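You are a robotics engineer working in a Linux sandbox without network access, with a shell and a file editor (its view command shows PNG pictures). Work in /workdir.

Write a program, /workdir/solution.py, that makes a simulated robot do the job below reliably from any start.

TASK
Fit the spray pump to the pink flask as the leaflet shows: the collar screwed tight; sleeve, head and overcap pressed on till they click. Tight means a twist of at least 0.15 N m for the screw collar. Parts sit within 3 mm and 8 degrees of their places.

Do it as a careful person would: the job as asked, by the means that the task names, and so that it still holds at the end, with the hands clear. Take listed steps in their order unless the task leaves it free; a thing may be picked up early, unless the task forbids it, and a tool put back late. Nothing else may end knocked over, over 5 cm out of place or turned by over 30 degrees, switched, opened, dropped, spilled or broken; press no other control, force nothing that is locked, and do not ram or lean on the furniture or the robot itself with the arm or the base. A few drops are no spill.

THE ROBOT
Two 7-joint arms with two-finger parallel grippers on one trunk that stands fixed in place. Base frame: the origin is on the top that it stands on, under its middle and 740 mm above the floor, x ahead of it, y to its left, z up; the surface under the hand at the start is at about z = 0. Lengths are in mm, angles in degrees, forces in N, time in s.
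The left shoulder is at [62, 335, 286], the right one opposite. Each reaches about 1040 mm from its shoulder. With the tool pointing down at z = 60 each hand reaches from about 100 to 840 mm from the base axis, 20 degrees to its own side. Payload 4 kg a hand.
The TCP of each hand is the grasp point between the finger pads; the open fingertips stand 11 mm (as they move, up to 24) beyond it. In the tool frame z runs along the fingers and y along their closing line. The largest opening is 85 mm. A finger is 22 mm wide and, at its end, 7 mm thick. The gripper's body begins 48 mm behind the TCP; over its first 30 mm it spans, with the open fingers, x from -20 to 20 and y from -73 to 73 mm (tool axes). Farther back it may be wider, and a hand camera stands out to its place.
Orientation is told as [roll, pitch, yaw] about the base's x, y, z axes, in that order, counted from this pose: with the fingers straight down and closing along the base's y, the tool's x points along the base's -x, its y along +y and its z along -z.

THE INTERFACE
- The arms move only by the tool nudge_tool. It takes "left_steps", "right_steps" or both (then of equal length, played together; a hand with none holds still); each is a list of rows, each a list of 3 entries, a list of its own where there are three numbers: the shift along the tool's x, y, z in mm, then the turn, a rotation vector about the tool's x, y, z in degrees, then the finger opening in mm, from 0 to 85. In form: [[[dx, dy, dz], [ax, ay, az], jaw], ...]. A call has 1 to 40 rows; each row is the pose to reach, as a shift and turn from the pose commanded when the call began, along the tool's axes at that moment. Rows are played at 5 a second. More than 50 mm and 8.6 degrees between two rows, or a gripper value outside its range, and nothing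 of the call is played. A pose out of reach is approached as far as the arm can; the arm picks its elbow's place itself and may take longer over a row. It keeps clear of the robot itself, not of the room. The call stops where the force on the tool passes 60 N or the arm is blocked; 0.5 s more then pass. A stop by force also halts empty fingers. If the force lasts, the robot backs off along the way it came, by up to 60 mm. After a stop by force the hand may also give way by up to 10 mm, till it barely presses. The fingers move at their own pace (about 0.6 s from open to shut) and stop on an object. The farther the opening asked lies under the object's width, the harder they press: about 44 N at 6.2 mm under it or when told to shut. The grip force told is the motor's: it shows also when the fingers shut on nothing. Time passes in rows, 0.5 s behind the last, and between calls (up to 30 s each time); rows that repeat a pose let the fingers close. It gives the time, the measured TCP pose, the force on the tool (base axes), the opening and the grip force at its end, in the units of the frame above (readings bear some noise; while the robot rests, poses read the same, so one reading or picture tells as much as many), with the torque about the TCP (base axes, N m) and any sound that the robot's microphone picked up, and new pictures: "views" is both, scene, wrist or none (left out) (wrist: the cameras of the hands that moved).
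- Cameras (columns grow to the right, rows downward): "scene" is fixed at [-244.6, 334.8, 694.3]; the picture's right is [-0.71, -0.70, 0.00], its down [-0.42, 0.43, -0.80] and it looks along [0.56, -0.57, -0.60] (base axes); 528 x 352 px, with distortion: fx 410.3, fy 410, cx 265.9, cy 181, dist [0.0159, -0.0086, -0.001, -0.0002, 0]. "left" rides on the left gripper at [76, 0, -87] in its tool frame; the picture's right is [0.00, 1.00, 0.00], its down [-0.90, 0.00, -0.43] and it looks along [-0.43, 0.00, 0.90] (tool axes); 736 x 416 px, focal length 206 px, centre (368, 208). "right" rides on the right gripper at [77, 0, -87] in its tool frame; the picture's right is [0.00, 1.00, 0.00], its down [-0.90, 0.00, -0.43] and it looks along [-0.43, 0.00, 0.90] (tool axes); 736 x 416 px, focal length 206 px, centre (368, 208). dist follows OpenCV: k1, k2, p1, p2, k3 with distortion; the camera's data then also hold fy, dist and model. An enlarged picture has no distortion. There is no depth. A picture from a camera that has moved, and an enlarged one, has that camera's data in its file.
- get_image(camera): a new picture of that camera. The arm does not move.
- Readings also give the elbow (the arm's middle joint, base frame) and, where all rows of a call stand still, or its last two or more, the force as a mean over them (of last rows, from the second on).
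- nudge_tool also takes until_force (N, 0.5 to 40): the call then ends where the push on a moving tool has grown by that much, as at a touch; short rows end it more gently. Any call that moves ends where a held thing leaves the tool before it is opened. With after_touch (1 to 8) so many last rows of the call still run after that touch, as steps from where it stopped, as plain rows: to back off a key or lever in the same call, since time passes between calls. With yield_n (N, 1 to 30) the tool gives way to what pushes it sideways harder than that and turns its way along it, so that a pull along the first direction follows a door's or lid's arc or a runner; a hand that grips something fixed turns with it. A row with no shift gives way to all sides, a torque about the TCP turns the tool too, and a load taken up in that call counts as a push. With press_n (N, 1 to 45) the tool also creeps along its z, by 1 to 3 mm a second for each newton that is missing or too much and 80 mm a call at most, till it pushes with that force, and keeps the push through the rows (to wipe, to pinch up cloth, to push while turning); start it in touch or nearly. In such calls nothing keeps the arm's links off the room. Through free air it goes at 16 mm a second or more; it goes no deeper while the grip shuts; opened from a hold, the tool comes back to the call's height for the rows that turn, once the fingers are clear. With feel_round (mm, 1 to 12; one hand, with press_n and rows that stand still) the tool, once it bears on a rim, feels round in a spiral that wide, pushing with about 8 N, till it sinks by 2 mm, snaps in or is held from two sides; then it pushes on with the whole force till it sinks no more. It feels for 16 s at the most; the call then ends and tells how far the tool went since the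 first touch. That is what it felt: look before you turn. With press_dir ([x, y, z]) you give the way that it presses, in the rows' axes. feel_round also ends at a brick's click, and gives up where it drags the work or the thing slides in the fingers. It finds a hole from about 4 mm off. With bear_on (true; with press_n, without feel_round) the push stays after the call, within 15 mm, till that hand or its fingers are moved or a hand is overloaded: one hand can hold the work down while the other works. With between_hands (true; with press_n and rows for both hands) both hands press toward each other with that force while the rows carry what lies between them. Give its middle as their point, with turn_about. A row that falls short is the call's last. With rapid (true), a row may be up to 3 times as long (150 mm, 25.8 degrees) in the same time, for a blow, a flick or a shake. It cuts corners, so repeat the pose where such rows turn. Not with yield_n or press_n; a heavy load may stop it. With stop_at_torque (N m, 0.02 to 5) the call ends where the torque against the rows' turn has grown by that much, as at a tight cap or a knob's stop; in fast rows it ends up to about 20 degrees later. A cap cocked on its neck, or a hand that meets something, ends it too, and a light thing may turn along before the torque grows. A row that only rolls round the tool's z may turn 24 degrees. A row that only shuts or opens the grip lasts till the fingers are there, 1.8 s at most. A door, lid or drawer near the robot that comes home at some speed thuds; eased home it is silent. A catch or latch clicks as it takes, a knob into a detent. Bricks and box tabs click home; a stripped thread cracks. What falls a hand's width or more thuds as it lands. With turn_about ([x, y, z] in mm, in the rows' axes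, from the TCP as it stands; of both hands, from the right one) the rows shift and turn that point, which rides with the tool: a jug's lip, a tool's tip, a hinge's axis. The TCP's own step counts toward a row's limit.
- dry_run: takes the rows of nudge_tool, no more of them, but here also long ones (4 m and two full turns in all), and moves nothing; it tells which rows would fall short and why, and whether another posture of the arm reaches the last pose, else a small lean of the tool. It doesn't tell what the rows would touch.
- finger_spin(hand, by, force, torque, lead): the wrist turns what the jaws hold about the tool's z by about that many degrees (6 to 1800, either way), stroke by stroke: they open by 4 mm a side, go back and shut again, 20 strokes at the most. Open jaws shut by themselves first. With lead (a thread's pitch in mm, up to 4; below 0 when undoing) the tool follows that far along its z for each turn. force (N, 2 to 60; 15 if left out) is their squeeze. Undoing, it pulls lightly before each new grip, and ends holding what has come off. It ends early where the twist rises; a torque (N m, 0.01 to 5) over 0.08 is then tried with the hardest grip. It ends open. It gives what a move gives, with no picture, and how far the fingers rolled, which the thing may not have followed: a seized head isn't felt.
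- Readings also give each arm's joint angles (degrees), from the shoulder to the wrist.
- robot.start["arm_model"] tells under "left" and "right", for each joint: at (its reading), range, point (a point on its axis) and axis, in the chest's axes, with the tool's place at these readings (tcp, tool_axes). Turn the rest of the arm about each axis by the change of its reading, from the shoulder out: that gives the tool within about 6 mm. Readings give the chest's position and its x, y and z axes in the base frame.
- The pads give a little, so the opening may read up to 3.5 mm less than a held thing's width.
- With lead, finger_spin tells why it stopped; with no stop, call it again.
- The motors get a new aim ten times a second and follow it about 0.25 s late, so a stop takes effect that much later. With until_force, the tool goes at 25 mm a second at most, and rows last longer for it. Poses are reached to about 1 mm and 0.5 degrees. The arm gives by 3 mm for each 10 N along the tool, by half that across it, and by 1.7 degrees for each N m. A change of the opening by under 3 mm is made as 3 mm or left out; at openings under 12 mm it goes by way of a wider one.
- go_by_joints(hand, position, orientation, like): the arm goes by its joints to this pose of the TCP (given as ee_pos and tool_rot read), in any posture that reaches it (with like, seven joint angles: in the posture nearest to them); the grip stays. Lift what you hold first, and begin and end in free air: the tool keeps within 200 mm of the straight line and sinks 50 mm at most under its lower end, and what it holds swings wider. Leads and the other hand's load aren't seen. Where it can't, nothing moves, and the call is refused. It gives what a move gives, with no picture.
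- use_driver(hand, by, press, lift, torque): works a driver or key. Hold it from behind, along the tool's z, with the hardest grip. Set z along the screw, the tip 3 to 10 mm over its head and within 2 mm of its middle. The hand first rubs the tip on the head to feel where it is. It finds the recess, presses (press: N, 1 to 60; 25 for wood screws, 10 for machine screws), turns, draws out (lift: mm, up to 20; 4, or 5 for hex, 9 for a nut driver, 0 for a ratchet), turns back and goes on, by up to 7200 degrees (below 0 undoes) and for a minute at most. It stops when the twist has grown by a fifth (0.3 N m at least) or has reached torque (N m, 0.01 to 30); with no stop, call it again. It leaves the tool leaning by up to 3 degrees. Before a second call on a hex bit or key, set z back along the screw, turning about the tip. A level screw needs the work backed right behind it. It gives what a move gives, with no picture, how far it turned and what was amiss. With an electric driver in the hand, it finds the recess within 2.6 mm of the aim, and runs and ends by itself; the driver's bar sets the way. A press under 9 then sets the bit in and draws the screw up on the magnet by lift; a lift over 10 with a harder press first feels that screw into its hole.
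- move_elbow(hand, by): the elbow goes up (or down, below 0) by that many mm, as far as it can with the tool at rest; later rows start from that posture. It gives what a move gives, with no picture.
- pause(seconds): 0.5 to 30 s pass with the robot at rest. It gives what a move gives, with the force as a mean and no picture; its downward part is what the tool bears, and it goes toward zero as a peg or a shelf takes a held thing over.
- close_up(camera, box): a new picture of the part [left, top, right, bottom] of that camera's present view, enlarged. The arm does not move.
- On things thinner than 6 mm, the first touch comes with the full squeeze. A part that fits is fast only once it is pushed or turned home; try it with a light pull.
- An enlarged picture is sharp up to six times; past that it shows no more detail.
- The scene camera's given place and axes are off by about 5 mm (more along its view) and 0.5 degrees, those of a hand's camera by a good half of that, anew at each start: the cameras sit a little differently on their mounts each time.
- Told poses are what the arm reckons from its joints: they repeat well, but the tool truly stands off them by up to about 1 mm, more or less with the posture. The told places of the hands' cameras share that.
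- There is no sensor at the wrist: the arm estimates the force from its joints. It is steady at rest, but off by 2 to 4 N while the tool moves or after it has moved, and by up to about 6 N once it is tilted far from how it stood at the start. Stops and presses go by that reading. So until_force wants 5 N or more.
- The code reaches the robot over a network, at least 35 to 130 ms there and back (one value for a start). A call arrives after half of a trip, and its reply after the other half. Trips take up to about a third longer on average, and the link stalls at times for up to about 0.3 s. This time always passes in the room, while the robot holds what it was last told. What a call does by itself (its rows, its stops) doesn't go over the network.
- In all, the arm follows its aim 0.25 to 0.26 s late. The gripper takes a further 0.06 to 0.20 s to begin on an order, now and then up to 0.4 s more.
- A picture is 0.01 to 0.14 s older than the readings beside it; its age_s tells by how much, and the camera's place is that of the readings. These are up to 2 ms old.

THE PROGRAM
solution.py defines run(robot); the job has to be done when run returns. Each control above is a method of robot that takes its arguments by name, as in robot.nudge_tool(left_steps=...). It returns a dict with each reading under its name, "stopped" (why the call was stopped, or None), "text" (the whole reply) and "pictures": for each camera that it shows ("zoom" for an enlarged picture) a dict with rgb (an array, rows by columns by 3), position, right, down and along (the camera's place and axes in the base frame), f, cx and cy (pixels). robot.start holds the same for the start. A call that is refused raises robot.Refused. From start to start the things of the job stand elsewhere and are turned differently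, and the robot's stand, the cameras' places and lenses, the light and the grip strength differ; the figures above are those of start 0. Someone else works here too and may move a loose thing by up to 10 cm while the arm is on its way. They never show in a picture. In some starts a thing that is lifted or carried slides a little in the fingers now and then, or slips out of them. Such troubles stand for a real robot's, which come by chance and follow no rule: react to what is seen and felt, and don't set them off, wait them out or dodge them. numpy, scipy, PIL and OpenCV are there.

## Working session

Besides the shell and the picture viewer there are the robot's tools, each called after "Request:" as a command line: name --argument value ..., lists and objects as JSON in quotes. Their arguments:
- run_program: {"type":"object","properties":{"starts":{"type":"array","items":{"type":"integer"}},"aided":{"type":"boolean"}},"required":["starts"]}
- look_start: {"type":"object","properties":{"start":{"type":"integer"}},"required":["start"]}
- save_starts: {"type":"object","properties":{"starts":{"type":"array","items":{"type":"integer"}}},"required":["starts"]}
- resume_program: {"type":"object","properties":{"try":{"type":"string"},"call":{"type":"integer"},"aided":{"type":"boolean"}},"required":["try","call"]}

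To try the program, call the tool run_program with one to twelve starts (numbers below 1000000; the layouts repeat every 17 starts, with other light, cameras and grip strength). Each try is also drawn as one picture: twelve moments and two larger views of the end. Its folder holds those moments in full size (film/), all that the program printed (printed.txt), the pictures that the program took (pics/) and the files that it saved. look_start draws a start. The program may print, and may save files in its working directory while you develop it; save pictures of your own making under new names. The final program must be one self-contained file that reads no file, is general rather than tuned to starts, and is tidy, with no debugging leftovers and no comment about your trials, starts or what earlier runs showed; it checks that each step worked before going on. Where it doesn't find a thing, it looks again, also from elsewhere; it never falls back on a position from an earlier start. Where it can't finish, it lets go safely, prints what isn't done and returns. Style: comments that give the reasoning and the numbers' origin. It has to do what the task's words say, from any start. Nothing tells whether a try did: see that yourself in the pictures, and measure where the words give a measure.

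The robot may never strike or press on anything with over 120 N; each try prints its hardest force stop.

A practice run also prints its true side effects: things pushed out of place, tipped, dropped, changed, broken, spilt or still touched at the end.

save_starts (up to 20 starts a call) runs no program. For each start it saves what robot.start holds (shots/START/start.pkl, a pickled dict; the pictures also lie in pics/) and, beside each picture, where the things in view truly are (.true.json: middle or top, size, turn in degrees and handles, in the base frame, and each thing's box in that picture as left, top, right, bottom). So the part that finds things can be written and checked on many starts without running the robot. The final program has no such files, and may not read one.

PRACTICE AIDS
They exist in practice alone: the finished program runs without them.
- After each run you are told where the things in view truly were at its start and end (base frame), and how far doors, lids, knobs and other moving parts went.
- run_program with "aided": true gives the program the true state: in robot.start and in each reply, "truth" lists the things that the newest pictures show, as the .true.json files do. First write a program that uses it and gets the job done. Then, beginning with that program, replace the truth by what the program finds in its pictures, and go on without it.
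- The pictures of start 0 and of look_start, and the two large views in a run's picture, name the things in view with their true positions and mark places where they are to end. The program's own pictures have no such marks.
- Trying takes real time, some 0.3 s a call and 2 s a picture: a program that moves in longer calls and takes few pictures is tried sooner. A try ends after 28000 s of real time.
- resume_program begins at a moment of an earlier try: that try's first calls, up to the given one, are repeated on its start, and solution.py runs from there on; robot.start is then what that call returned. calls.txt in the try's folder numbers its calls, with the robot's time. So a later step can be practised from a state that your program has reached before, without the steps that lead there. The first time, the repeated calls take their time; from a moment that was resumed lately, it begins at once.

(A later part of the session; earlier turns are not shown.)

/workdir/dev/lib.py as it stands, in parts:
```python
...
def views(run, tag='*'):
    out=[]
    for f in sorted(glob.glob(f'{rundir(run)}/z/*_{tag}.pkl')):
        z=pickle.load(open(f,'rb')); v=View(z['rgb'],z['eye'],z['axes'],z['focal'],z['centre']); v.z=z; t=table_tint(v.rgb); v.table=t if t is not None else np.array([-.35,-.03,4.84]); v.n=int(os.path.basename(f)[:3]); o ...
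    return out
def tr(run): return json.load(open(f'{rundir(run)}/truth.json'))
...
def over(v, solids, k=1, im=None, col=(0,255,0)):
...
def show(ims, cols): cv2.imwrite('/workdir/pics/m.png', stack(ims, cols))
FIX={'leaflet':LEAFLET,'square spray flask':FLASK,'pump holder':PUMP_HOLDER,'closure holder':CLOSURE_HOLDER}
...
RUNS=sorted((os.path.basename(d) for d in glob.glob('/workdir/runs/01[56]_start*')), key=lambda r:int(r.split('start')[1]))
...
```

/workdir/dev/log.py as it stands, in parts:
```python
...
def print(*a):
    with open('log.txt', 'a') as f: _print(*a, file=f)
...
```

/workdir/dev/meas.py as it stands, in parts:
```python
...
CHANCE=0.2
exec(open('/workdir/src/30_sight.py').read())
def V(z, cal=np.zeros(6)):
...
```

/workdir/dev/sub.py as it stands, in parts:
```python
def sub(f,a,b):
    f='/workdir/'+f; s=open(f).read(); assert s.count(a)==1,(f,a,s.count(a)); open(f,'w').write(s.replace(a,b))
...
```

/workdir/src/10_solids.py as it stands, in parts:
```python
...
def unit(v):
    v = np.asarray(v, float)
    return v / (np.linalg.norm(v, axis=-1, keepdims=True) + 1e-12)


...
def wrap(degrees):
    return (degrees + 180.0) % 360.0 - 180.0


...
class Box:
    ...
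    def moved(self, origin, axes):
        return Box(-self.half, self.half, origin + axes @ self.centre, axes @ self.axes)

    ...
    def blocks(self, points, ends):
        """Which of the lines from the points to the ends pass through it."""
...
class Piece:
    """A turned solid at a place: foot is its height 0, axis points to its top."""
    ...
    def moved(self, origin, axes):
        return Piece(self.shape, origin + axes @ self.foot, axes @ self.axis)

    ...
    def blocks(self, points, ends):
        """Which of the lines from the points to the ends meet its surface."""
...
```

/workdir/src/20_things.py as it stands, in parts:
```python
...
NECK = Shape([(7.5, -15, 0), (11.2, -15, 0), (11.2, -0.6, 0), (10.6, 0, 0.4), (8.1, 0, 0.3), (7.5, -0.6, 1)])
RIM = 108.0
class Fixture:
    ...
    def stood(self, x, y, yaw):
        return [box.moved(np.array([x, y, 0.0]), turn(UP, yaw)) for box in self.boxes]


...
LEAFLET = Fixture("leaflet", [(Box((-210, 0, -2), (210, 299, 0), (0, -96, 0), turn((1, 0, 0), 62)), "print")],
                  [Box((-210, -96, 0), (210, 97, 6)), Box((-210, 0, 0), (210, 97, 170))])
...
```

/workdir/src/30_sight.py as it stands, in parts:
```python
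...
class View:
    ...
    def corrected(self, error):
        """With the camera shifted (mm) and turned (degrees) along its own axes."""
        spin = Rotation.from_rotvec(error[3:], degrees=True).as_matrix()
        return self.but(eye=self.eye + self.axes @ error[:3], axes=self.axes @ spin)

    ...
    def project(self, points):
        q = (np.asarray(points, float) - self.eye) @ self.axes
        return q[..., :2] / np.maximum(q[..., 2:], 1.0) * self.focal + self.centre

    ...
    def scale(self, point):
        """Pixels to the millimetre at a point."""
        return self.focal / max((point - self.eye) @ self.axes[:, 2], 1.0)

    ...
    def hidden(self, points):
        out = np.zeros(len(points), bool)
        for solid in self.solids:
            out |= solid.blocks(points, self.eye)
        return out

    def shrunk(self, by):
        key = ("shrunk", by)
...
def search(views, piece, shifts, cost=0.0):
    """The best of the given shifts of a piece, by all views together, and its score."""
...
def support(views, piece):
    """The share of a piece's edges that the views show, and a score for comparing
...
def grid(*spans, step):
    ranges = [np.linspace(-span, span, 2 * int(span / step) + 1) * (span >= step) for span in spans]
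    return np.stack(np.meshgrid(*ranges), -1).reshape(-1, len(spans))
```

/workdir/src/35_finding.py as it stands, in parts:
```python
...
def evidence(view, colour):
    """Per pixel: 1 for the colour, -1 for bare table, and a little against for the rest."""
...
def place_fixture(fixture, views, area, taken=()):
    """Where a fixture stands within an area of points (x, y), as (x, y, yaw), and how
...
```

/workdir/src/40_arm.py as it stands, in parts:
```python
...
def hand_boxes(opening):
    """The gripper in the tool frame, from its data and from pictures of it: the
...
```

```bash
cd /workdir && cat src/40_arm.py src/50_bench.py
```

```text
# ---------------------------------------------------------------------------
# The arms
# ---------------------------------------------------------------------------

# The tool's axes with the fingers straight down, at zero roll, pitch and yaw.
DOWN = np.diag([-1.0, 1.0, -1.0])
# From the arm model: shoulder to elbow, elbow to wrist, wrist to TCP.
UPPER_ARM, FOREARM, HAND = 421.0, 314.0, 310.0


class Pose(namedtuple("Pose", "origin axes")):
    """Where a tool is; the columns of axes are its x, y and z."""

    def shifted(self, by):
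        return Pose(self.origin + by, self.axes)

    def raised_to(self, z):
        return self.shifted(UP * max(z - self.origin[2], 0))

    def place(self, points):
        return self.origin + points @ self.axes.T

    def step_to(self, other):
        """The shift and the rotation vector to another pose, in this one's axes."""
        spin = Rotation.from_matrix(self.axes.T @ other.axes).as_rotvec(degrees=True)
        return self.axes.T @ (other.origin - self.origin), spin

    def gap_to(self, other):
        return [float(np.linalg.norm(v)) for v in self.step_to(other)]

    @property
    def wrist(self):
        return self.origin - HAND * self.axes[:, 2]

    @property
    def tilt(self):
        return angle(self.axes[:, 2], -UP)


def fingertip(opening):
    """How far the fingertips stand beyond the TCP (measured on the table top)."""
    return float(np.interp(opening, [0, 12, 25, 40, 60, 85], [24, 24.5, 24.1, 22.8, 19.1, 11]))


def hand_boxes(opening):
    """The gripper in the tool frame, from its data and from pictures of it: the
    palm, camera and wrist, then each finger's linkage, backing and pad."""
    tip, y = fingertip(opening), opening / 2
    boxes = [Box((-20, -43, -80), (20, 43, -58)), Box((-40, -62, -155), (40, 62, -80)),
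             Box((40, -25, -140), (102, 25, -88)), Box((-48, -48, -HAND - 45), (48, 48, -155))]
    for side in (1, -1):
        boxes += [Box((-20, side * min(y + 2, 8), -80), (20, side * (y + 15), tip - 39)),
                  Box((-14, side * (y + 15), tip - 57), (14, side * (y + 24), tip - 36)),
                  Box((-14, side * (y + 24), tip - 57), (14, side * (y + 31), tip - 43)),
                  Box((-10, side * 30, -85), (10, side * (55 + y / 3), tip - 57)),
                  Box((-7.5, side * (y + 7), tip - 39), (7.5, side * (y + 15), tip - 4)),
                  Box((-11, side * y, tip - 38), (11, side * (y + 7), tip))]
    return boxes


def hand_points(opening):
    """Points on the gripper's surface, closer together toward the fingertips,
    whose corners are rounded by 4 mm."""
    tip = fingertip(opening)
    points = np.concatenate([box.surface(np.clip((tip - box.centre[2]) / 4.5, 4.5, 40))
                             for box in hand_boxes(opening)])
    corner = np.column_stack([np.abs(points[:, 0]) - 7, points[:, 2] - tip + 4])
    at = (corner > 0).all(1)
    rounded = 4 * unit(corner[at])
    points[at, 0] = np.sign(points[at, 0]) * (7 + rounded[:, 0])
    points[at, 2] = tip - 4 + rounded[:, 1]
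    return points


def limb(a, b, radius):
    length = np.linalg.norm(b - a)
    return Box((-radius, -radius, 0), (radius, radius, length), a, frame_about(unit(b - a)))


def clearance(points, solids):
    """The least distance from the points to any of the solids, up to 60 mm."""
    least, low, high = 60.0, points.min(0), points.max(0)
    for solid in solids:
        near = points[((points > solid.least - least) & (points < solid.most + least)).all(1)] \
            if ((low < solid.most + least) & (high > solid.least - least)).all() else ()
        if len(near):
            least = min(least, solid.distance(near).min())
    return least


def line(a, b, step):
    """Poses along the straight way from one pose to another."""
    shift, spin = a.step_to(b)
    count = max(1, int(np.ceil(max(np.linalg.norm(shift) / step, np.linalg.norm(spin) / 6))))
    return [Pose(a.place(k * shift), a.axes @ Rotation.from_rotvec(k * spin, degrees=True).as_matrix())
            for k in np.arange(1, count + 1) / count]


class Arm:
    def __init__(self, robot, side):
        self.robot, self.side = robot, side
        self.outward = 1 if side == "left" else -1
        self.shoulder = np.array([60.0, 330.0 * self.outward, 286.0])
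        self.read(robot.start)
        self.jaw = min(self.opening, 85.0)
        # What it holds, as a piece in the tool frame.
        self.held = None
        camera = View.of(robot.start["pictures"][side])
        self.mount = camera.but(eye=self.pose.axes.T @ (camera.eye - self.pose.origin),
                                axes=self.pose.axes.T @ camera.axes)
        self.camera_error = np.zeros(6)
        # High on its own side, out of the other arm's way, the wrist in mid-range.
        self.home = Pose(self.shoulder * [1, 1, 0] + [400, 20 * self.outward, 400], turn(UP, 180) @ DOWN)

    def read(self, reply):
        def value(name):
            return np.array(reply[f"{self.side}_{name}"], float)

        spin = Rotation.from_euler("xyz", value("tool_rot"), degrees=True).as_matrix()
        self.pose = Pose(value("ee_pos"), spin @ DOWN)
        self.opening, self.force = float(value("gripper_width")), value("force")
        self.elbow, self.joints = value("elbow"), value("joint angles")
        return reply

    def solids(self):
        return ([box.moved(*self.pose) for box in hand_boxes(self.opening)]
                + [limb(self.shoulder, self.elbow, 55), limb(self.elbow, self.pose.wrist, 50)])

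    def posture(self, pose):
        """The elbow's place, the wrist's bend and its roll at a pose if the elbow
        stays up, or None if that is beyond the joints' ranges."""
        span = pose.wrist - self.shoulder
        length = np.linalg.norm(span)
        if not 255 < length < UPPER_ARM + FOREARM - 8 or np.hypot(*span[:2]) < 150:
            return None
        span /= length
        along = (UPPER_ARM ** 2 - FOREARM ** 2 + length ** 2) / (2 * length)
        elbow = self.shoulder + along * span + np.sqrt(UPPER_ARM ** 2 - along ** 2) * unit(UP - span * span[2])
        x, y, z = unit(pose.wrist - elbow) @ pose.axes
        bend, roll = np.degrees([np.arccos(z), np.arctan2(-y, x)])
        # A straight wrist has to whirl round for the smallest turn of the tool.
        return (elbow, bend, roll) if 18 < bend < 113 else None

    def strain(self, pose):
        """0 for an easy pose, more toward the joints' limits, infinite beyond."""
        posture = self.posture(pose)
        if posture is None or abs(posture[2]) > 160:
            return np.inf
        elbow, bend, roll = posture
        span = pose.wrist - self.shoulder
        # Once the upper arm stands upright, the elbow may swing out to either side.
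        ahead = (elbow - self.shoulder) @ unit(span * [1, 1, 0])
        return (max(abs(roll) - 125, 0) / 15 + max(abs(bend - 68) - 33, 0) / 8
                + max(np.linalg.norm(span) - 690, 0) / 25 + max(60 - ahead, 0) / 40)

    def outline(self, pose, hand):
        """Points on the hand and the forearm at a pose; hand has the former in the tool frame."""
        forearm = limb(self.posture(pose)[0], pose.wrist, 45)
        return np.concatenate([pose.place(hand), forearm.surface(60)])

    def arc(self, a, b):
        """Poses from a to b that swing round the shoulder, as the first joint does,
        and roll the wrist the way that keeps off its stop. None if out of range."""
        ends = [self.posture(pose) for pose in (a, b)]
        if None in ends:
            return None
        spans = [(pose.wrist - self.shoulder) * [1, 1, 0] for pose in (a, b)]
        bearing, radii = azimuth(spans[0]), np.linalg.norm(spans, axis=1)
        sweep = wrap(azimuth(spans[1]) - bearing)
        first, last = turn(UP, -bearing) @ a.axes, turn(UP, -bearing - sweep) @ b.axes
        lean = Rotation.from_matrix(swing(first[:, 2], last[:, 2]))
        least_roll = azimuth(((lean.as_matrix() @ first).T @ last)[:, 0])

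        def pose_at(k, roll):
            axes = (turn(UP, bearing + k * sweep) @ Rotation.from_rotvec(k * lean.as_rotvec()).as_matrix()
                    @ first @ turn(UP, k * roll))
            origin = (self.shoulder + heading(bearing + k * sweep) * np.interp(k, [0, 1], radii)
                      + HAND * axes[:, 2])
            return Pose(np.append(origin[:2], a.origin[2] + k * (b.origin[2] - a.origin[2])), axes)

        for roll in (least_roll, least_roll - 360 * np.sign(least_roll)):
            poses = [pose_at(k, roll) for k in np.linspace(0, 1, 13)]
            postures = [self.posture(pose) for pose in poses]
            if None not in postures and np.abs(np.diff([p[2] for p in postures])).max() < 90:
                # Rows may be 50 mm and 8.6 degrees apart.
                steps = np.max([p.gap_to(q) for p, q in zip(poses, poses[1:])], axis=0) / [45, 8]
                count = max(int(np.ceil(12 * steps.max())), 1)
                return [pose_at(k / count, roll) for k in range(1, count + 1)]
        return None

    def route(self, goal, solids, start=None):
        """The lowest way up, over and down to a pose that keeps clear of the solids."""
        start = start or self.pose
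        hand = hand_points(self.jaw)[::3]
        if self.held:
            hand = np.concatenate([hand, self.held.rings(6)])
        lower, upper = sorted((start.origin[2], goal.origin[2]))
        for height in [*np.arange(lower, upper - 20, 70), *(upper + np.array([0, 40, 90, 160, 250]))]:
            a, b = start.raised_to(height), goal.raised_to(height)
            across = self.arc(a, b)
            if across is None:
                continue
            up, down = line(start, a, 35), line(b, goal, 35)
            # The arm cuts corners by some millimetres, so the way across keeps 15.
            checks = [(pose, 15) for pose in across] + [(pose, 0) for pose in down]
            if all(self.posture(pose) and clearance(self.outline(pose, hand), solids) > margin
                   for pose, margin in checks):
                return up + across + down
        return None

    def rows(self, base, poses):
        return [[v.tolist() for v in base.step_to(pose)] + [float(self.jaw)] for pose in poses]

    def can_follow(self, poses):
        """Asks the robot itself, which knows where its elbow will go."""
        poses = poses[::-(len(poses) // 36 + 1)][::-1]
        reply = self.robot.dry_run(**{f"{self.side}_steps": self.rows(self.pose, poses)})
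        return "fall short" not in reply["text"]

    def play(self, poses, rest=2, **options):
        """Runs through the poses, and rests some rows for the arm to catch up."""
        poses, base = poses + poses[-1:] * rest, self.pose
        for first in range(0, len(poses), 40):
            batch = poses[first:first + 40]
            reply = self.read(self.robot.nudge_tool(
                **{f"{self.side}_steps": self.rows(base, batch)}, **options))
            if reply["stopped"]:
                break
            base = batch[-1]
        return reply

    def follow(self, poses):
        reply = self.play(poses)
        distance, turned = self.pose.gap_to(poses[-1])
        if reply["stopped"] or distance > 12 or turned > 4:
            raise Trouble(f"the {self.side} hand did not get where it should")

    def settle(self, goal):
        """Takes out what a move has left over, which may be a millimetre."""
        for _ in range(3):
            distance, turned = self.pose.gap_to(goal)
            if distance < 0.35 and turned < 0.25:
                break
            self.follow(line(self.pose, goal, 15))

    def set_jaw(self, opening):
        if opening != self.jaw:
            self.jaw = opening
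            self.play([self.pose])

    def camera(self, pose=None):
        pose = pose or self.pose
        return self.mount.but(eye=pose.place(self.mount.eye), axes=pose.axes @ self.mount.axes)

    def picture(self, target, width):
        """An enlarged picture that is about so many mm wide at the target."""
        camera = self.camera()
        whole = np.array(camera.rgb.shape[1::-1])
        # Past six times an enlargement shows no more.
        size = np.ceil(whole * np.clip(width * camera.scale(target) / whole[0], 1 / 6, 1))
        corner = np.clip(np.rint(camera.project(target) - size / 2), 0, whole - size)
        box = [int(v) for v in (*corner, *(corner + size))]
        reply = self.robot.close_up(camera=self.side, box=box)
        return View.of(reply["pictures"]["zoom"]).corrected(self.camera_error)


# ---------------------------------------------------------------------------
# Moving about and looking
# ---------------------------------------------------------------------------

def in_the_way(solids, eye, target, radius):
    """Those solids that may hide some of what lies within radius of the target."""
    sight = np.linspace(target, eye, 25)
    slack = np.linalg.norm(eye - target) / 40
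    return [solid for solid in solids if solid.distance(sight).min() < radius + slack]


class Bench:
    """Both arms, and what is known to stand on the table."""

    def __init__(self, robot):
        self.robot = robot
        self.arms = Arm(robot, "left"), Arm(robot, "right")
        self.things = {}

    def other(self, arm):
        return self.arms[arm is self.arms[0]]

    def solids(self, without=None):
        return [TABLE] + TRUNK + [solid for key, solids in self.things.items()
                                  if key is not without for solid in solids]

    def around(self, arm, without=None):
        """All that an arm has to keep off."""
        other = self.other(arm)
        held = [other.held.moved(*other.pose)] if other.held else []
        return self.solids(without) + other.solids() + held

    def unfold(self):
        """Brings both arms home with their elbows up, whatever posture they had."""
        for arm in self.arms:
            # go_by_joints may sink by 50 mm, and the leaflet is 265 high.
            arm.play(line(arm.pose, arm.pose.raised_to(400), 40))
        waiting = sorted(self.arms, key=lambda arm: -arm.outward * arm.pose.origin[1])
        for arm in waiting * 2:
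            if arm.pose.gap_to(arm.home)[0] > 10:
                try:
                    self.rehome(arm)
                except self.robot.Refused:
                    continue

    def rehome(self, arm):
        rpy = Rotation.from_matrix(arm.home.axes @ DOWN).as_euler("xyz", degrees=True)
        arm.read(self.robot.go_by_joints(
            hand=arm.side, position=arm.home.origin.tolist(), orientation=rpy.tolist(),
            like=[0, 15, 0, 80, 0, 90, 0]))

    def travel(self, arm, goal, without=None):
        """Takes the arm to a pose in free air; False if there is no way."""
        poses = arm.route(goal, self.around(arm, without))
        if poses is None or not arm.can_follow(poses):
            return False
        arm.follow(poses)
        return True

    def rest(self, arm):
        if arm.pose.gap_to(arm.home)[0] > 10:
            if not self.travel(arm, arm.home):
                arm.play(line(arm.pose, arm.pose.raised_to(400), 40))
            # The third joint shows how far the elbow has wandered to the side.
            if arm.pose.gap_to(arm.home)[0] > 10 or abs(arm.joints[2]) > 30:
                self.rehome(arm)

    def view(self, arm, target, width, without=None):
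        """A picture from where the arm is, with what hides parts of it."""
        view = arm.picture(target, width)
        view.solids = in_the_way(self.around(arm, without)[1:] + arm.solids(), view.eye, target, width / 3)
        return view

    def vantages(self, arm, points, distance, elevations, unlike, without):
        """Poses from which the arm's camera sees the points, with their costs.

        Lower elevations in the list cost more, and so does a line of sight within
        60 degrees of one from an eye in unlike, since it tells little new.
        """
        target, solids, found = points.mean(0), self.around(arm, without)[1:], []
        now = arm.posture(arm.pose)
        for rank, elevation in enumerate(elevations):
            for bearing in range(0, 360, 30 if elevation < 90 else 360):
                eye = target + distance * heading(bearing, elevation)
                camera = arm.mount.but(eye=eye, solids=in_the_way(solids, eye, target, 40))
                cost = 0.6 * rank + 8 * camera.hidden(points).mean() + sum(
                    max(60 - angle(eye - target, other - target), 0) / 12 for other in unlike)
                for lean, yaw in itertools.product((0, 25), range(0, 360, 30)):
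                    axes = swing(-UP, heading(bearing + 180, lean - 90)) @ turn(UP, yaw) @ DOWN
                    pose = Pose(eye - axes @ arm.mount.eye, axes)
                    u, v = arm.camera(pose).project(target)
                    # The fingers fill the picture from row 195 down.
                    if 90 < u < 646 and 65 < v < 150 and arm.strain(pose) < np.inf:
                        way = (np.linalg.norm(pose.origin - arm.pose.origin) / 400
                               + (abs(arm.posture(pose)[2] - now[2]) / 120 if now else 0))
                        found.append((cost + lean / 50 + arm.strain(pose) + way, pose))
        return found

    def look(self, arms, points, width, distance=200, elevations=(55, 70, 40), unlike=(), without=None):
        """A picture of the points from the best place that one of the arms can reach."""
        points = np.atleast_2d(points)
        for reach in (distance, 1.5 * distance):
            options = [(cost, arm, pose) for arm in arms for cost, pose in
                       self.vantages(arm, points, reach, elevations, unlike, without)]
            tries = 0
            for _, arm, pose in sorted(options, key=lambda option: option[0]):
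                outline = arm.outline(pose, hand_points(arm.jaw)[::3])
                if clearance(outline, self.around(arm)) > 20:
                    if self.travel(arm, pose):
                        return arm, self.view(arm, points.mean(0), width, without)
                    tries += 1
                    if tries == 8:
                        break
        raise Trouble("there is no place to look from")

    def nearer(self, point):
        """The arm that has the easier reach to a point, with the other one at rest."""
        arm = min(self.arms, key=lambda arm: np.linalg.norm((point - arm.shoulder)[:2]))
        self.rest(self.other(arm))
        return arm

    def calibration_views(self, arm, rim):
        """Pictures of the neck from rolls, heights and sides that tell the camera's
        place on the hand apart from the neck's place on the table."""
        self.rest(self.other(arm))
        outward, views = azimuth(rim - arm.shoulder), []
        for roll, height in ((-135, 60), (-45, 100), (45, 60), (135, 100)):
            if self.travel(arm, Pose(rim + height * UP, turn(UP, outward + 180 + roll) @ DOWN)):
                views.append(self.view(arm, rim, 90, without=NECK))
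        for distance, elevation in ((220, 45), (320, 65)):
            views.append(self.look([arm], rim + grid(8, 8, 0, step=8), 90, distance, (elevation, 55),
                                   [view.eye for view in views[-1:]], without=NECK)[1])
        return views
```

```bash
cd /workdir && for f in dev/build.sh dev/log.py dev/x2.py dev/lib.py dev/sub.py dev/t4.py dev/x1.py dev/base.py; do echo "## $f"; cat $f; done; cat layouts.txt | head -30
```

```text
## dev/build.sh
#!/bin/bash
# build.sh [extra dev files] -> solution.py
cd /workdir; cat src/*.py "$@" > solution.py; python3 -m py_compile solution.py && wc -l solution.py
## dev/log.py


# ---- DEV ONLY -------------------------------------------------------------
import os, pickle, time, json
np.set_printoptions(precision=2, suppress=True)
TRUTH = {}
_print = print
def print(*a):
    with open('log.txt', 'a') as f: _print(*a, file=f)
TAG = ['']
class Spy:
    STD = ('time', 'left_', 'right_', 'chest', 'head pan', 'left joints', 'right joints')
    def __init__(s, robot):
        s.r, s.start, s.Refused, s.t, s.n = robot, robot.start, robot.Refused, {}, 0
        s.note(robot.start)
    def note(s, r):
        for t in r.get('truth') or []: TRUTH[t['name']] = t
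    def __getattr__(s, name):
        def call(**kw):
            t0 = time.time(); r = getattr(s.r, name)(**kw); s.n += 1
            e = s.t.setdefault(name, [0, 0]); e[0] += 1; e[1] += time.time() - t0
            s.note(r)
            x = ' | '.join(l for l in r['text'].split('\n') if l and not l.startswith(s.STD) and not l.startswith('stops so far'))
            if name not in ('close_up', 'get_image') and x and (name != 'dry_run' or 'short' in x): print(f'   ![{s.n}]', name, x[:230])
            return r
        return call
_picture = Arm.picture
def picture(self, target, width):
    v = _picture(self, target, width)
    os.makedirs('z', exist_ok=True); n = len(os.listdir('z'))
    pickle.dump(dict(rgb=v.rgb, eye=v.eye, axes=v.axes, focal=v.focal, centre=v.centre, side=self.side, p=self.pose.origin, R=self.pose.axes,
                     w=self.opening, err=self.camera_error, target=np.array(target), tag=TAG[0]), open(f'z/{n:03d}_{TAG[0]}.pkl', 'wb'))
    return v
Arm.picture = picture
## dev/x2.py
def run(robot):
    robot = Spy(robot); b = Bench(robot); t0 = time.time()
    b.unfold()
    print('home', [a.joints for a in b.arms], time.time()-t0)
    for arm in b.arms:
        TAG[0] = 'over'; arm.picture(arm.pose.origin*[1,1,0], 9999)
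    for arm in b.arms:
        pose = Pose(np.array([480., 120*arm.outward, 420]), turn(UP, 180-90*arm.outward) @ DOWN)
        print('over', b.travel(arm, pose), arm.joints); arm.picture(arm.pose.origin*[1,1,0], 9999); b.rest(arm)
    def st(name, model):
        t = TRUTH.get(name)
        if t: b.things[name] = stood(model, *t['centre'][:2], t['yaw'])
    st('leaflet', LEAFLET); st('square spray flask', FLASK+STAND); st('pump holder', PUMP_HOLDER); st('closure holder', CLOSURE_HOLDER)
    rim = np.array(TRUTH['square spray flask']['centre'][:2] + [RIM]); b.things[NECK] = [Piece(NECK, rim)]
    TAG[0] = 'neck'
    for arm in b.arms:
        print('cal', len(b.calibration_views(arm, rim)), time.time()-t0)
    TAG[0] = 'tile'; yaw = TRUTH['square spray flask']['yaw']
    for a, c in ((330,-90),(330,90),(110,90),(110,-90),(-110,-90),(-110,90),(-330,90),(-330,-90)):
        p = rim*[1,1,0] + turn(UP, yaw) @ [a, c, 0]
        try:
            arm, v = b.look([b.nearer(p)], p, 480, distance=400, elevations=(90, 75, 60, 45))
            print('tile', p, arm.side, v.eye, arm.joints)
        except Trouble as e: print('tile', p, e)
    print('tiles', time.time()-t0)
    st('pump holder', PUMP_HOLDER); st('closure holder', CLOSURE_HOLDER)
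    T0 = dict(TRUTH)
    names = ['neck seal','pump body','pump spring','pump piston','screw collar','collar sleeve','spray head','spray overcap']
    order = sorted([n for n in names if n in TRUTH], key=lambda n: (np.array(TRUTH[n]['centre']) - rim) @ heading(yaw))
    print('missing', set(names)-set(order))
    for n in order:
        t = TRUTH[n]; c = np.array(t['centre']); c[2] = max(c[2], t['foot_top_z'][1]-20); TAG[0] = n.split()[1]
        pts = c + grid(5,5,3,step=3); eyes = []
        try:
            arm = b.nearer(c)
            for k in range(2):
                arm, v = b.look([arm], pts, 110, unlike=eyes); eyes.append(v.eye)
        except Trouble as e: print(n, e)
    json.dump(dict(first=T0, last=TRUTH), open('truth.json', 'w'))
    print(time.time()-t0, robot.t)
## dev/lib.py
import glob, pickle, sys, json, os, time
for f in sorted(glob.glob('/workdir/src/*.py')): exec(compile(open(f).read(), f, 'exec'))
np.set_printoptions(precision=2, suppress=True)
def rundir(run): return run if run.startswith('/') else glob.glob(f'/workdir/runs/{run}')[-1]
def views(run, tag='*'):
    out=[]
    for f in sorted(glob.glob(f'{rundir(run)}/z/*_{tag}.pkl')):
        z=pickle.load(open(f,'rb')); v=View(z['rgb'],z['eye'],z['axes'],z['focal'],z['centre']); v.z=z; t=table_tint(v.rgb); v.table=t if t is not None else np.array([-.35,-.03,4.84]); v.n=int(os.path.basename(f)[:3]); out.append(v)
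    return out
def tr(run): return json.load(open(f'{rundir(run)}/truth.json'))
def bgr(v, k=1, g=0.8):
    im=(255*(np.clip(v.rgb[..., ::-1],0,255)/255.)**g).astype('u1').copy()
    return im if k==1 else cv2.resize(im,None,fx=k,fy=k,interpolation=cv2.INTER_CUBIC if k>1 else cv2.INTER_AREA)
def over(v, solids, k=1, im=None, col=(0,255,0)):
    im=bgr(v,k) if im is None else im
    P=lambda p: tuple(int(x) for x in np.rint(((v.project(p)+.5)*k-.5)*8).clip(-1e5,1e5))
    for s in solids:
        if isinstance(s,Box):
            c=s.corners()
            for i in range(8):
                for b in (1,2,4):
                    if not i&b and min((c[[i,i|b]]-v.eye)@v.axes[:,2])>10: cv2.line(im,P(c[i]),P(c[i|b]),col,1,cv2.LINE_AA,3)
        else:
            t=Trace(v,s,max(0.8,4/v.scale(s.centre)/k))
            for p,o in zip(t.points,t.outline): cv2.circle(im,P(p),5,col if o else (0,255,255),-1,cv2.LINE_AA,3)
    return im
def crop(v, im, p, size, k=1):
    c=(v.project(p)+.5)*k; size=(size,size) if np.isscalar(size) else size
    return cv2.getRectSubPix(im,size,(float(c[0]),float(c[1])))
def label(im,t): cv2.putText(im,str(t),(2,12),0,.42,(0,255,255),1,cv2.LINE_AA); return im
def stack(ims, cols):
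    H=max(i.shape[0] for i in ims); W=max(i.shape[1] for i in ims)
    ims=[cv2.copyMakeBorder(i,0,H-i.shape[0],0,W-i.shape[1],0) for i in ims]
    while len(ims)%cols: ims.append(ims[0]*0)
    return np.vstack([np.hstack(ims[i:i+cols]) for i in range(0,len(ims),cols)])
def show(ims, cols): cv2.imwrite('/workdir/pics/m.png', stack(ims, cols))
FIX={'leaflet':LEAFLET,'square spray flask':FLASK,'pump holder':PUMP_HOLDER,'closure holder':CLOSURE_HOLDER}
def world(T):
    out=[]
    for n,m in FIX.items():
        if n in T: out+=m.stood(*T[n]['centre'][:2],T[n]['yaw'])
    return out
RUNS=sorted((os.path.basename(d) for d in glob.glob('/workdir/runs/01[56]_start*')), key=lambda r:int(r.split('start')[1]))
NAMES=dict(zip(['neck seal','pump body','pump spring','pump piston','screw collar','collar sleeve','spray head','spray overcap'],PARTS))
## dev/sub.py
def sub(f,a,b):
    f='/workdir/'+f; s=open(f).read(); assert s.count(a)==1,(f,a,s.count(a)); open(f,'w').write(s.replace(a,b))
def cut(f,a,b,new):
    """replace from the start of a up to (not including) b; b None = end"""
    f='/workdir/'+f; s=open(f).read(); i=s.index(a); j=len(s) if b is None else s.index(b,i); open(f,'w').write(s[:i]+new+s[j:])
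## dev/t4.py
from lib import *
C={}
for r in RUNS:
    T=tr(r)['first']; rim=np.array(T['square spray flask']['centre'][:2]+[RIM]); out=[]; t0=time.time()
    for side in ('left','right'):
        vs=[v for v in views(r,'neck') if v.z['side']==side]
        for v in vs: v.solids=[b.moved(v.z['p'],v.z['R']) for b in hand_boxes(v.z['w'])]
        e,q=calibrate(vs,rim+[3,-4,0]); C[r,side]=e,q
        res=[]; su=[]
        for v in vs:
            v=v.corrected(e); x=refine(lambda x:[(v,Piece(NECK,q+[*x,0]))],[2,2]); res.append(np.hypot(*x)); su.append(support([v],Piece(NECK,q+[*x,0]))[0])
        out.append(f'{e} {(q-rim)[:2]} res {max(res):.2f} su {min(su):.2f}')
    print(r[9:],*out,f'{time.time()-t0:.0f}s')
pickle.dump(C,open('cal.pkl','wb'))
## dev/x1.py
def run(robot):
    robot.start = robot.pause(seconds=0.5)
    L, R = Arm(robot,'left'), Arm(robot,'right')
    TT = {'pump spring':([287,-141],18),'pump piston':([318,162],44),'screw collar':([322,-66],25),'collar sleeve':([418,17],22.5),'spray head':([325,-259],14),'spray overcap':([345,-388],41)}
    F = np.array([350.,0,108])
    def park(A):
        A.go([A.p[0],A.p[1],max(A.p[2],230)]); sg = 1 if A is L else -1
        spin_to(A, [F[0]+40,F[1]+sg*260,200], 0, jaw=85); A.go(R=rpy2R([-25*sg,0,0]), hold=2)
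    def st(r, *names): return [(n[-6:], T(r,n)['centre'][:2], T(r,n)['foot_top_z'], T(r,n)['tilt'], T(r,n)['yaw']) for n in names if T(r,n)]
    def pick(A, name, dia, ztip, yaw, up=150, sq=4):
        c = TT[name][0]; Rm = rpy2R([0,0,yaw])
        A.go([A.p[0],A.p[1],max(A.p[2],200)], rpy2R([0,0,R2rpy(A.R)[2]]))
        spin_to(A, [c[0],c[1],200], yaw, jaw=dia+12)
        A.go([c[0],c[1],ztip+tip(dia)+30], Rm, hold=2); A.zoom([c[0],c[1],TT[name][1]-5], tag=name[-4:]+'_pre')
        A.go([c[0],c[1],ztip+tip(dia)], Rm, step=10, hold=2)
        A.go([c[0],c[1],ztip+tip(dia)], Rm, hold=2)
        A.grip(max(0,dia-sq), 4); print(name, 'grip', A.p, A.w, A.gf)
        A.go(A.p+[0,0,up], Rm, step=20)
    def over(A, O, name, z, yaw):
        Rm = rpy2R([0,0,yaw]); sg = 1 if A is L else -1
        A.go([A.p[0],A.p[1],max(A.p[2],z+20)]); spin_to(A, [F[0],F[1],z+20], yaw)
        A.go([F[0],F[1],z], Rm, hold=2); r = A.go([F[0],F[1],z], Rm, hold=2)
        A.zoom(A.p-[0,0,35], w=150, tag=name[-4:]+'_own'); O.zoom(A.p-[0,0,40], tag=name[-4:]+'_obs')
    def profile(A, z0, z1, dz=1.5, fmax=40):
        A.go([F[0],F[1],z0+tip(A.w)], step=5, hold=2); A.go([F[0],F[1],z0+tip(A.w)], hold=2); out=[]
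        for z in np.arange(z0,z1,-dz):
            A.read(robot.nudge_tool(**{A.side+'_steps':[[[0,0,dz],[0,0,0],A.jaw]]}))
            out.append(f'{A.p[2]-tip(A.w):.1f}:{A.F[2]:.0f}')
            if A.F[2]>fmax: break
        print('  prof', ' '.join(out), A.p, A.F)
    def done(A, O, name, *more, pic=True):
        if A.gf>5 and A.w>2: A.grip(A.w+12)
        r = A.go(A.p+[0,0,40], step=20, views='wrist'); print('  done', st(r,name,*more))
        if pic: A.zoom(F+[0,0,20], w=122, tag=name[-4:]+'_end'); O.zoom(F+[0,0,20], tag=name[-4:]+'_endo')

    pick(R, 'collar sleeve', 32, 8, -90)
    over(R, L, 'collar sleeve', 140+8+23.6, -90)
    profile(R, 128, 95, fmax=14)
    done(R, L, 'collar sleeve', 'pump piston')
    R.grip(17); profile(R, 130, 90, fmax=45)
    done(R, L, 'collar sleeve', 'pump piston', 'screw collar')
    pick(R, 'spray head', 13, 5, -90)
    over(R, L, 'spray head', 140+5+24.4, -90)
    profile(R, 140, 110, dz=1, fmax=10)
    done(R, L, 'spray head', 'pump piston')
    R.grip(0); profile(R, 147, 90, fmax=45)
    done(R, L, 'spray head', 'pump piston', 'pump spring')
    pick(R, 'spray overcap', 37, 22, -90)
    over(R, L, 'spray overcap', 150+22+23, -90)
    profile(R, 146, 110, dz=2, fmax=12)
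    done(R, L, 'spray overcap', 'pump piston')
    R.grip(10); profile(R, 162, 90, dz=2, fmax=45)
    done(R, L, 'spray overcap', 'spray head', 'pump piston', 'collar sleeve')
## dev/base.py
import numpy as np, cv2, json, pickle, os, time
from scipy.spatial.transform import Rotation as Rot
np.set_printoptions(precision=2, suppress=True)
R0 = np.diag([-1.0, 1.0, -1.0])
def rpy2R(r): return Rot.from_euler('xyz', r, degrees=True).as_matrix() @ R0
def R2rpy(R): return Rot.from_matrix(R @ R0).as_euler('xyz', degrees=True)
STD = ('time','left_','right_','chest','left joints','right joints')
def extra(r): return ' | '.join(l for l in r['text'].split('\n') if not l.startswith(STD))
class Arm:
    def __init__(s, robot, side):
        s.robot, s.side = robot, side
        s.read(robot.start); s.jaw = min(85,robot.start[side+'_gripper_width'])
    def read(s, r):
        s.last = r
        s.p = np.array(r[s.side+'_ee_pos'], float); s.R = rpy2R(r[s.side+'_tool_rot'])
        s.w = r[s.side+'_gripper_width']; s.F = np.array(r[s.side+'_force']); s.gf = r[s.side+'_finger_force']
        if extra(r): print('   !', s.side, extra(r))
        return r
    def go(s, p=None, R=None, jaw=None, step=45, astep=8, hold=1, **kw):
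        p = s.p if p is None else np.array(p, float); R = s.R if R is None else R
        jaw = s.jaw if jaw is None else jaw
        while True:
            d = s.R.T @ (p - s.p); a = Rot.from_matrix(s.R.T @ R).as_rotvec(degrees=True)
            n = max(1, int(np.ceil(max(np.linalg.norm(d)/step, np.linalg.norm(a)/astep))))
            m = min(n, 40-hold)
            rows = [[(d*i/n).tolist(), (a*i/n).tolist(), float(jaw)] for i in range(1, m+1)]
            rows += [rows[-1]]*hold
            r = s.read(s.robot.nudge_tool(**{s.side+'_steps': rows}, **kw)); s.jaw = jaw
            if r['stopped'] or m == n: return r
    def grip(s, jaw, n=3):
        s.jaw = jaw
        return s.read(s.robot.nudge_tool(**{s.side+'_steps': [[[0,0,0],[0,0,0],float(jaw)]]*n}))
    def cam(s):
        return dict(position=s.p+s.R@[76.5,0,-87], right=s.R@[0,1,0], down=s.R@[-0.903,0,-0.43], along=s.R@[-0.43,0,0.903], f=205.5, cx=368, cy=208)
    def zoom(s, P, w=122, tag=''):
        h = int(w*0.566); u, v = proj(s.cam(), P)
        l = int(np.clip(u-w/2, 0, 736-w)); t = int(np.clip(v-h/2, 0, 416-h))
        z = s.robot.close_up(camera=s.side, box=[l, t, l+w, t+h])['pictures']['zoom']
        z = dict(z, side=s.side, p=s.p, R=s.R, w=s.w, tag=tag)
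        os.makedirs('z', exist_ok=True); n = len(os.listdir('z'))//2
        pickle.dump(z, open(f'z/{n:03d}_{tag}.pkl','wb')); cv2.imwrite(f'z/{n:03d}_{tag}.png', z['rgb'][...,::-1])
        return z
def proj(pic, P):
    d = np.asarray(P, float) - pic['position']; z = d @ pic['along']
    return np.stack([pic['cx'] + pic['f']*(d @ pic['right'])/z, pic['cy'] + pic['f']*(d @ pic['down'])/z], -1)
def tip(w): return np.interp(w, [0,6,12,25,40,60,85],[24,24.3,24.5,24.1,22.8,19.1,11])
def T(r, name):
    for t in r['truth']:
        if t['name'] == name: return t
def spin_to(A, p, yaw, **kw):
    """top-down move that keeps the wrist roll out of its dead zone"""
    S = np.array([60, 330 if A.side=='left' else -330])
    az = lambda q: np.degrees(np.arctan2(q[1]-S[1], q[0]-S[0]))
    y0 = R2rpy(A.R)[2]; r0 = (y0-az(A.p)) % 360; r1 = (yaw-az(p)) % 360
    j7 = A.last[A.side+'_joint angles'][6]
    tot = r1-r0+az(p)-az(A.p); p0 = A.p.copy(); n = max(1, int(abs(tot)//120)+1)
    for i in range(1, n+1):
        r = A.go(p0+(np.array(p)-p0)*i/n, rpy2R([0,0,y0+tot*i/n]), **kw)
    return r
START 0 L [542.7, 4.3, 300.7] [-0.1, 0.0, 0.0] R [434.0, -431.9, 356.3] [-0.1, -0.1, 0.0] cam [-244.6  334.8  694.3] 410.3 205.5 [0.0, 0.1, 285.9]
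    neck seal            [237.0, 129.0, 5.0] [22.0, 22.0, 10.0] 41.0 0 [0.0, 10.0]
    pump body            [302.0, 201.0, 54.0] [21.0, 20.0, 92.0] -82.0 1 [8.0, 100.0]
    pump spring          [330.0, -210.0, 9.0] [6.0, 6.0, 18.0] -87.0 0 [0.0, 18.0]
    pump piston          [320.0, 64.0, 30.0] [7.0, 7.0, 28.0] -82.0 0 [16.0, 44.0]
    screw collar         [236.0, -340.0, 13.0] [27.0, 27.0, 25.0] -33.0 0 [0.0, 25.0]
    collar sleeve        [236.0, -462.0, 11.0] [32.0, 32.0, 22.0] -110.0 0 [0.0, 23.0]
    spray head           [201.0, 32.0, 7.0] [13.0, 13.0, 14.0] -144.0 0 [0.0, 14.0]
    spray overcap        [382.0, -177.0, 21.0] [37.0, 37.0, 41.0] 67.0 0 [0.0, 41.0]
    leaflet              [569.0, -53.0, 133.0] [420.0, 193.0, 265.0] -88.0 0 [0.0, 265.0]
    square spray flask   [300.0, -100.0, 58.0] [50.0, 36.0, 100.0] -90.0 0 [8.0, 108.0]
    closure holder       [290.0, -320.0, 9.0] [200.0, 56.0, 17.0] -90.0 0 [0.0, 17.0]
    pump holder          [311.0, 134.0, 41.0] [184.0, 56.0, 82.0] -82.0 0 [0.0, 82.0]
START 1 L [395.3, 438.5, 341.1] [0.0, 0.0, 0.0] R [375.3, -22.7, 369.7] [0.0, 0.0, 0.0] cam [-118.6  178.9 1029.9] 464.1 205.5 [0.1, -0.1, 285.8]
    neck seal            [326.0, 252.0, 5.0] [22.0, 22.0, 10.0] 110.0 0 [0.0, 10.0]
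    pump body            [261.0, 320.0, 54.0] [21.0, 20.0, 92.0] -111.0 1 [8.0, 100.0]
    pump spring          [157.0, 71.0, 9.0] [6.0, 6.0, 18.0] 103.0 0 [0.0, 18.0]
    pump piston          [211.0, 191.0, 30.0] [7.0, 7.0, 28.0] -111.0 0 [16.0, 44.0]
    screw collar         [211.0, 112.0, 13.0] [27.0, 27.0, 25.0] -135.0 180 [0.0, 25.0]
    collar sleeve        [222.0, -91.0, 11.0] [32.0, 32.0, 22.0] 104.0 0 [0.0, 23.0]
    spray head           [154.0, -4.0, 7.0] [13.0, 13.0, 14.0] 14.0 0 [0.0, 14.0]
    spray overcap        [173.0, -216.0, 21.0] [37.0, 37.0, 41.0] 50.0 0 [0.0, 41.0]
    square spray flask   [250.0, 0.0, 58.0] [50.0, 36.0, 100.0] -90.0 0 [8.0, 108.0]
    leaflet              [508.0, 131.0, 133.0] [420.0, 193.0, 265.0] -82.0 0 [0.0, 265.0]
    pump holder          [236.0, 257.0, 41.0] [184.0, 56.0, 82.0] -111.0 0 [0.0, 82.0]
    closure holder       [240.0, -220.0, 9.0] [200.0, 56.0, 17.0] -90.0 0 [0.0, 17.0]
START 2 L [411.0, 206.5, 289.3] [0.0, 0.0, 0.0] R [478.6, -258.2, 343.0] [0.0, -0.1, -0.1] cam [ -53.7 -445.7  828.3] 375.4 205.5 [-0.0, -0.0, 285.8]
    neck seal            [417.0, 214.0, 5.0] [22.0, 22.0, 10.0] -134.0 0 [0.0, 10.0]
    pump body            [302.0, 272.0, 54.0] [21.0, 20.0, 92.0] -96.0 1 [8.0, 100.0]
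    pump piston          [287.0, 134.0, 30.0] [7.0, 7.0, 28.0] -96.0 0 [16.0, 44.0]
```

```bash
cd /workdir/dev && cat > t5.py <<'E'
from lib import *
for r in RUNS[:3]:
    T=tr(r)['first']; rim=np.array(T['square spray flask']['centre'][:2]+[RIM])
    for side in ('left','right'):
        vs=[v for v in views(r,'neck') if v.z['side']==side]
        for v in vs: v.solids=[b.moved(v.z['p'],v.z['R']) for b in hand_boxes(v.z['w'])]
        r0=rim+[3,-4,0]
        out=[];seen=[]
        for view in vs:
            neck,s=search([view],Piece(NECK,r0),grid(12,12,0,step=0.3)); out.append(f'{(neck.foot-rim)[:2]} {support([view],neck)[0]:.2f}')
            seen.append((view, view.project(neck.foot)))
        spread = np.array([3, 3, 3, 0.3, 0.3, 0.3, 15, 15])
        def misses(x):
            return np.array([(view.corrected(x[:6]).project(r0 + [*x[6:], 0]) - pixel) / view.scale(r0) for view, pixel in seen])
        s=least_squares(lambda x: np.append(misses(x) / 0.3, x / spread), np.zeros(8), method="lm")
        print(r,side,*out, '\n   ', s.x, np.linalg.norm(misses(s.x),axis=1), s.nfev)
E
python3 t5.py
```

```text
015_start17 left [-2.4  0.2] 0.56 [-1.8 -2.2] 0.61 [ 0.9 -1.6] 0.62 [0.6 1.4] 0.64 [0.6 6.2] 0.45 [ 4.2 -0.7] 0.59 
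    [-0.79  1.87  6.58  0.08  0.1   0.03 -3.68  3.46] [0.34 0.29 0.14 0.26 0.11 0.04] 5
015_start17 right [-0.6 -1.9] 0.50 [ 0.9 -0.4] 0.57 [0.  1.7] 0.50 [-1.2  0.2] 0.56 [0.9 3.2] 0.50 [-0.3  0.5] 0.52 
    [-0.76  1.12 -2.82 -0.09  0.16 -0.1  -3.29  3.98] [0.23 0.21 0.08 0.42 0.17 0.24] 5
015_start18 left [-0.6 -1.6] 0.57 [ 1.2 -1. ] 0.49 [1.2 0.8] 0.47 [-1.2  0.2] 0.48 [ 0.  -4.3] 0.52 [-1.2 -2.5] 0.54 
    [ 1.84  0.53 -4.9   0.04 -0.14  0.06 -2.89  3.58] [0.19 0.18 0.12 0.18 0.07 0.08] 5
015_start18 right [-0.6 -1. ] 0.50 [ 1.2 -0.1] 0.56 [0.  2.3] 0.51 [-1.2  1.4] 0.58 [1.5 4.1] 0.56 [0.9 1.7] 0.54 
    [-0.37  1.06 -2.14 -0.04 -0.16 -0.12 -3.18  4.68] [0.11 0.15 0.27 0.31 0.04 0.08] 5
015_start19 left [-2.4  1.7] 0.53 [-3.6 -0.4] 0.47 [-0.6 -1.6] 0.50 [0.3 0.5] 0.49 [ 0.3 -5.2] 0.50 [ 0.  -0.4] 0.55 
    [-1.43 -0.28 -4.13 -0.38 -0.09  0.02 -4.57  4.1 ] [0.18 0.25 0.11 0.23 0.18 0.32] 5
015_start19 right [-0.6  3.5] 0.36 [-5.4  1.1] 0.50 [-1.2 -2.8] 0.45 [2.7 0.5] 0.54 [5.7 2. ] 0.52 [ 2.1 -4.3] 0.48 
    [ 0.51 -3.28 -6.28 -0.01 -0.1  -0.13 -4.14  4.69] [0.41 0.48 0.27 0.03 0.11 0.16] 5
```

```bash
cd /workdir/dev && python3 - <<'E'
from sub import *
sub('src/30_sight.py','''        out = np.zeros(len(points), bool)
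        for solid in self.solids:
            out |= solid.blocks(points, self.eye)
''','''        out = np.zeros(len(points), bool)
        # The lines end short of the eye, which sits in the camera's own housing.
        ends = self.eye + 25 * unit(points - self.eye)
        for solid in self.solids:
            out |= solid.blocks(points, ends)
''')
E
python3 t4.py
```

```text
17 [-0.6   2.01  6.24  0.12  0.03  0.01] [-0.53 -0.52] res 0.19 su 0.58 [-0.93  0.71 -3.25 -0.21  0.21 -0.08] [-0.19 -0.02] res 0.25 su 0.55 1s
18 [ 1.85  0.54 -4.55  0.09 -0.16  0.18] [ 0.39 -0.41] res 0.20 su 0.58 [-0.54  0.76 -2.38 -0.14 -0.09 -0.14] [-0.02  0.55] res 0.33 su 0.57 1s
19 [-1.75 -0.95 -4.46 -0.51  0.05 -0.08] [-1.37  0.16] res 0.24 su 0.59 [-0.08 -3.78 -5.98 -0.12  0.06 -0.18] [-0.92  0.74] res 0.28 su 0.55 1s
20 [ 2.29 -0.25 -2.87 -0.24 -0.    0.08] [1.51 0.52] res 0.16 su 0.56 [-0.6  -0.61 -5.01 -0.19 -0.29  0.07] [-0.08  0.2 ] res 0.39 su 0.53 1s
21 [-0.07  2.13  1.07  0.22  0.16 -0.2 ] [ 0.4 -0.5] res 0.24 su 0.62 [-0.33  1.13 -2.04  0.38  0.12  0.16] [-0.16  0.04] res 0.19 su 0.58 1s
22 [-0.19 -2.6   5.26  0.33  0.26 -0.16] [ 0.56 -0.89] res 0.15 su 0.61 [ 2.94  1.12 -4.87  0.16 -0.01  0.12] [0.69 0.1 ] res 0.23 su 0.53 1s
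23 [ 1.13 -1.88 -1.69  0.04 -0.26  0.01] [0.53 1.7 ] res 0.07 su 0.59 [-0.06  0.66 -0.35 -0.51 -0.14  0.1 ] [-0.59 -0.15] res 0.18 su 0.59 1s
24 [-4.43  1.94  4.39 -0.17 -0.07  0.01] [-0.85  0.27] res 0.25 su 0.62 [-1.93 -1.64  5.77 -0.05  0.46  0.18] [-0.37 -0.16] res 0.26 su 0.54 1s
25 [ 1.17 -4.38  0.92 -0.27 -0.23  0.38] [0.41 1.06] res 0.20 su 0.59 [ 1.19  0.17  2.96 -0.04 -0.03  0.18] [-0.24 -0.09] res 0.23 su 0.59 1s
26 [-0.53  1.15 -2.18  0.   -0.4  -0.26] [ 0.65 -0.84] res 0.14 su 0.56 [-2.41  0.3   2.36 -0.2  -0.04  0.15] [0.07 0.58] res 0.18 su 0.58 1s
27 [ 1.62 -2.82  2.38 -0.03 -0.01 -0.06] [-0.34  0.39] res 0.13 su 0.55 [ 2.42 -0.48 -6.55  0.23  0.03  0.01] [ 0.22 -0.15] res 0.44 su 0.52 1s
28 [ 0.74 -2.94  2.67 -0.09  0.07  0.05] [ 0.78 -0.48] res 0.16 su 0.58 [-2.09  0.56 -2.34 -0.22  0.23 -0.12] [-0.06  0.42] res 0.22 su 0.57 1s
29 [ 0.17 -4.2   4.37 -0.58 -0.21 -0.07] [-0.17  1.3 ] res 0.20 su 0.22 [ 0.98 -0.91 -1.26 -0.12 -0.19 -0.19] [-0.08 -0.14] res 0.29 su 0.54 1s
30 [ 1.16 -0.17  0.75  0.16  0.24 -0.33] [-0.14 -0.68] res 0.18 su 0.59 [ 0.58  0.33 -0.78  0.06  0.29 -0.24] [-0.26 -0.74] res 0.12 su 0.61 1s
31 [ 4.03 -0.17 -4.19 -0.19  0.21 -0.49] [-0.01  0.47] res 0.15 su 0.57 [-0.34  2.47  1.6   0.11 -0.34 -0.04] [ 0.67 -0.38] res 0.14 su 0.55 1s
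32 [  0.48   0.59 -10.06  -0.2   -0.06  -0.1 ] [-1.24  1.56] res 0.52 su 0.57 [-0.12 -0.3  -3.35 -0.33  0.03 -0.39] [-0.02 -0.31] res 0.37 su 0.59 1s
33 [ 2.18 -0.83  0.72 -0.54  0.23 -0.16] [0.54 0.53] res 0.41 su 0.59 [ 0.06  0.09 -2.02 -0.06 -0.01  0.07] [-0.03 -0.14] res 0.12 su 0.58 1s
```

```bash
cd /workdir/dev && cat > t6.py <<'E'
from lib import *
area=grid(450,600,step=15)+[500,0]
for r in RUNS:
    T=tr(r)['first']; vs=views(r,'over'); t0=time.time(); out=[]
    for n in ('square spray flask','leaflet'):
        a=area if n!='leaflet' else grid(450,600,step=40)+[500,0]
        p,s=place_fixture(FIX[n],vs,a); t=T[n]
        out.append(f"{np.array(p[:2])-t['centre'][:2]} {wrap(p[2]-t['yaw']):.1f} s{s:.2f} {time.time()-t0:.1f}s")
    print(r[9:],*out,sep=' | ')
E
python3 t6.py
```

```text
17 | [-1.55 -2.46] -0.2 s0.43 0.5s | [-13.59   3.4 ] 177.8 s0.46 0.7s
18 | [0.78 1.28] -0.1 s0.43 0.4s | [8.23 1.98] -0.2 s0.34 0.6s
19 | [-4.15 -2.95] -0.3 s0.41 0.5s | [ 7.06 17.24] 176.9 s0.57 0.7s
20 | [0.89 0.99] 0.2 s0.42 0.4s | [9.37 2.19] -1.2 s0.47 0.6s
21 | [-3.06 -2.75] 179.7 s0.45 0.4s | [29.2  22.27] -9.2 s0.43 0.6s
22 | [-4.23 -1.88] -0.3 s0.42 0.4s | [ 2.3 11.4] -2.0 s0.48 0.6s
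23 | [-1.43 -0.21] 0.5 s0.44 0.4s | [ 4.14 -0.08] 1.0 s0.44 0.6s
24 | [ 3.37 -1.73] 1.1 s0.41 0.4s | [ 18.22 -14.3 ] -4.9 s0.51 0.6s
25 | [-2.52  1.89] 1.0 s0.43 0.4s | [26.43 58.05] 174.1 s0.44 0.6s
26 | [-1.37 -0.03] -0.4 s0.42 0.4s | [5.84 0.4 ] -0.7 s0.45 0.6s
27 | [-3.78 -1.37] 0.4 s0.44 0.4s | [-0.24  8.75] -175.9 s0.64 0.6s
28 | [-2.65  1.26] 1.1 s0.44 0.4s | [13.9  19.07] -4.2 s0.47 0.6s
29 | [-2.75 -0.2 ] 0.2 s0.44 0.4s | [  2.86 -34.28] -177.9 s0.63 0.6s
30 | [-2.71  2.96] 1.8 s0.38 0.4s | [ 1.9  -3.05] -0.1 s0.35 0.6s
31 | [-0.41  2.5 ] -0.2 s0.44 0.4s | [-18.72 -29.43] 171.4 s0.41 0.6s
32 | [-0.4   3.85] -0.3 s0.39 0.4s | [ -5.4 -13.6] 179.7 s0.40 0.6s
33 | [-2.22 -1.29] 0.2 s0.44 0.5s | [-7.17 26.07] 176.1 s0.43 0.7s
```

```bash
cd /workdir/dev && cat > t7.py <<'E'
from lib import *
ims=[]
for r in [RUNS[i] for i in (4,7,8)]:
    T=tr(r)['first']; vs=views(r,'over'); t=T['leaflet']
    for v in vs:
        im=over(v,LEAFLET.stood(*t['centre'][:2],t['yaw'])[:1]); e=evidence(v,'print')>0.5
        im[e]=im[e]*[1,.6,.6]
        ims.append(cv2.resize(im,None,fx=.62,fy=.62,interpolation=cv2.INTER_AREA))
show(ims,4)
E
python3 t7.py
```

```text
(no output)
```

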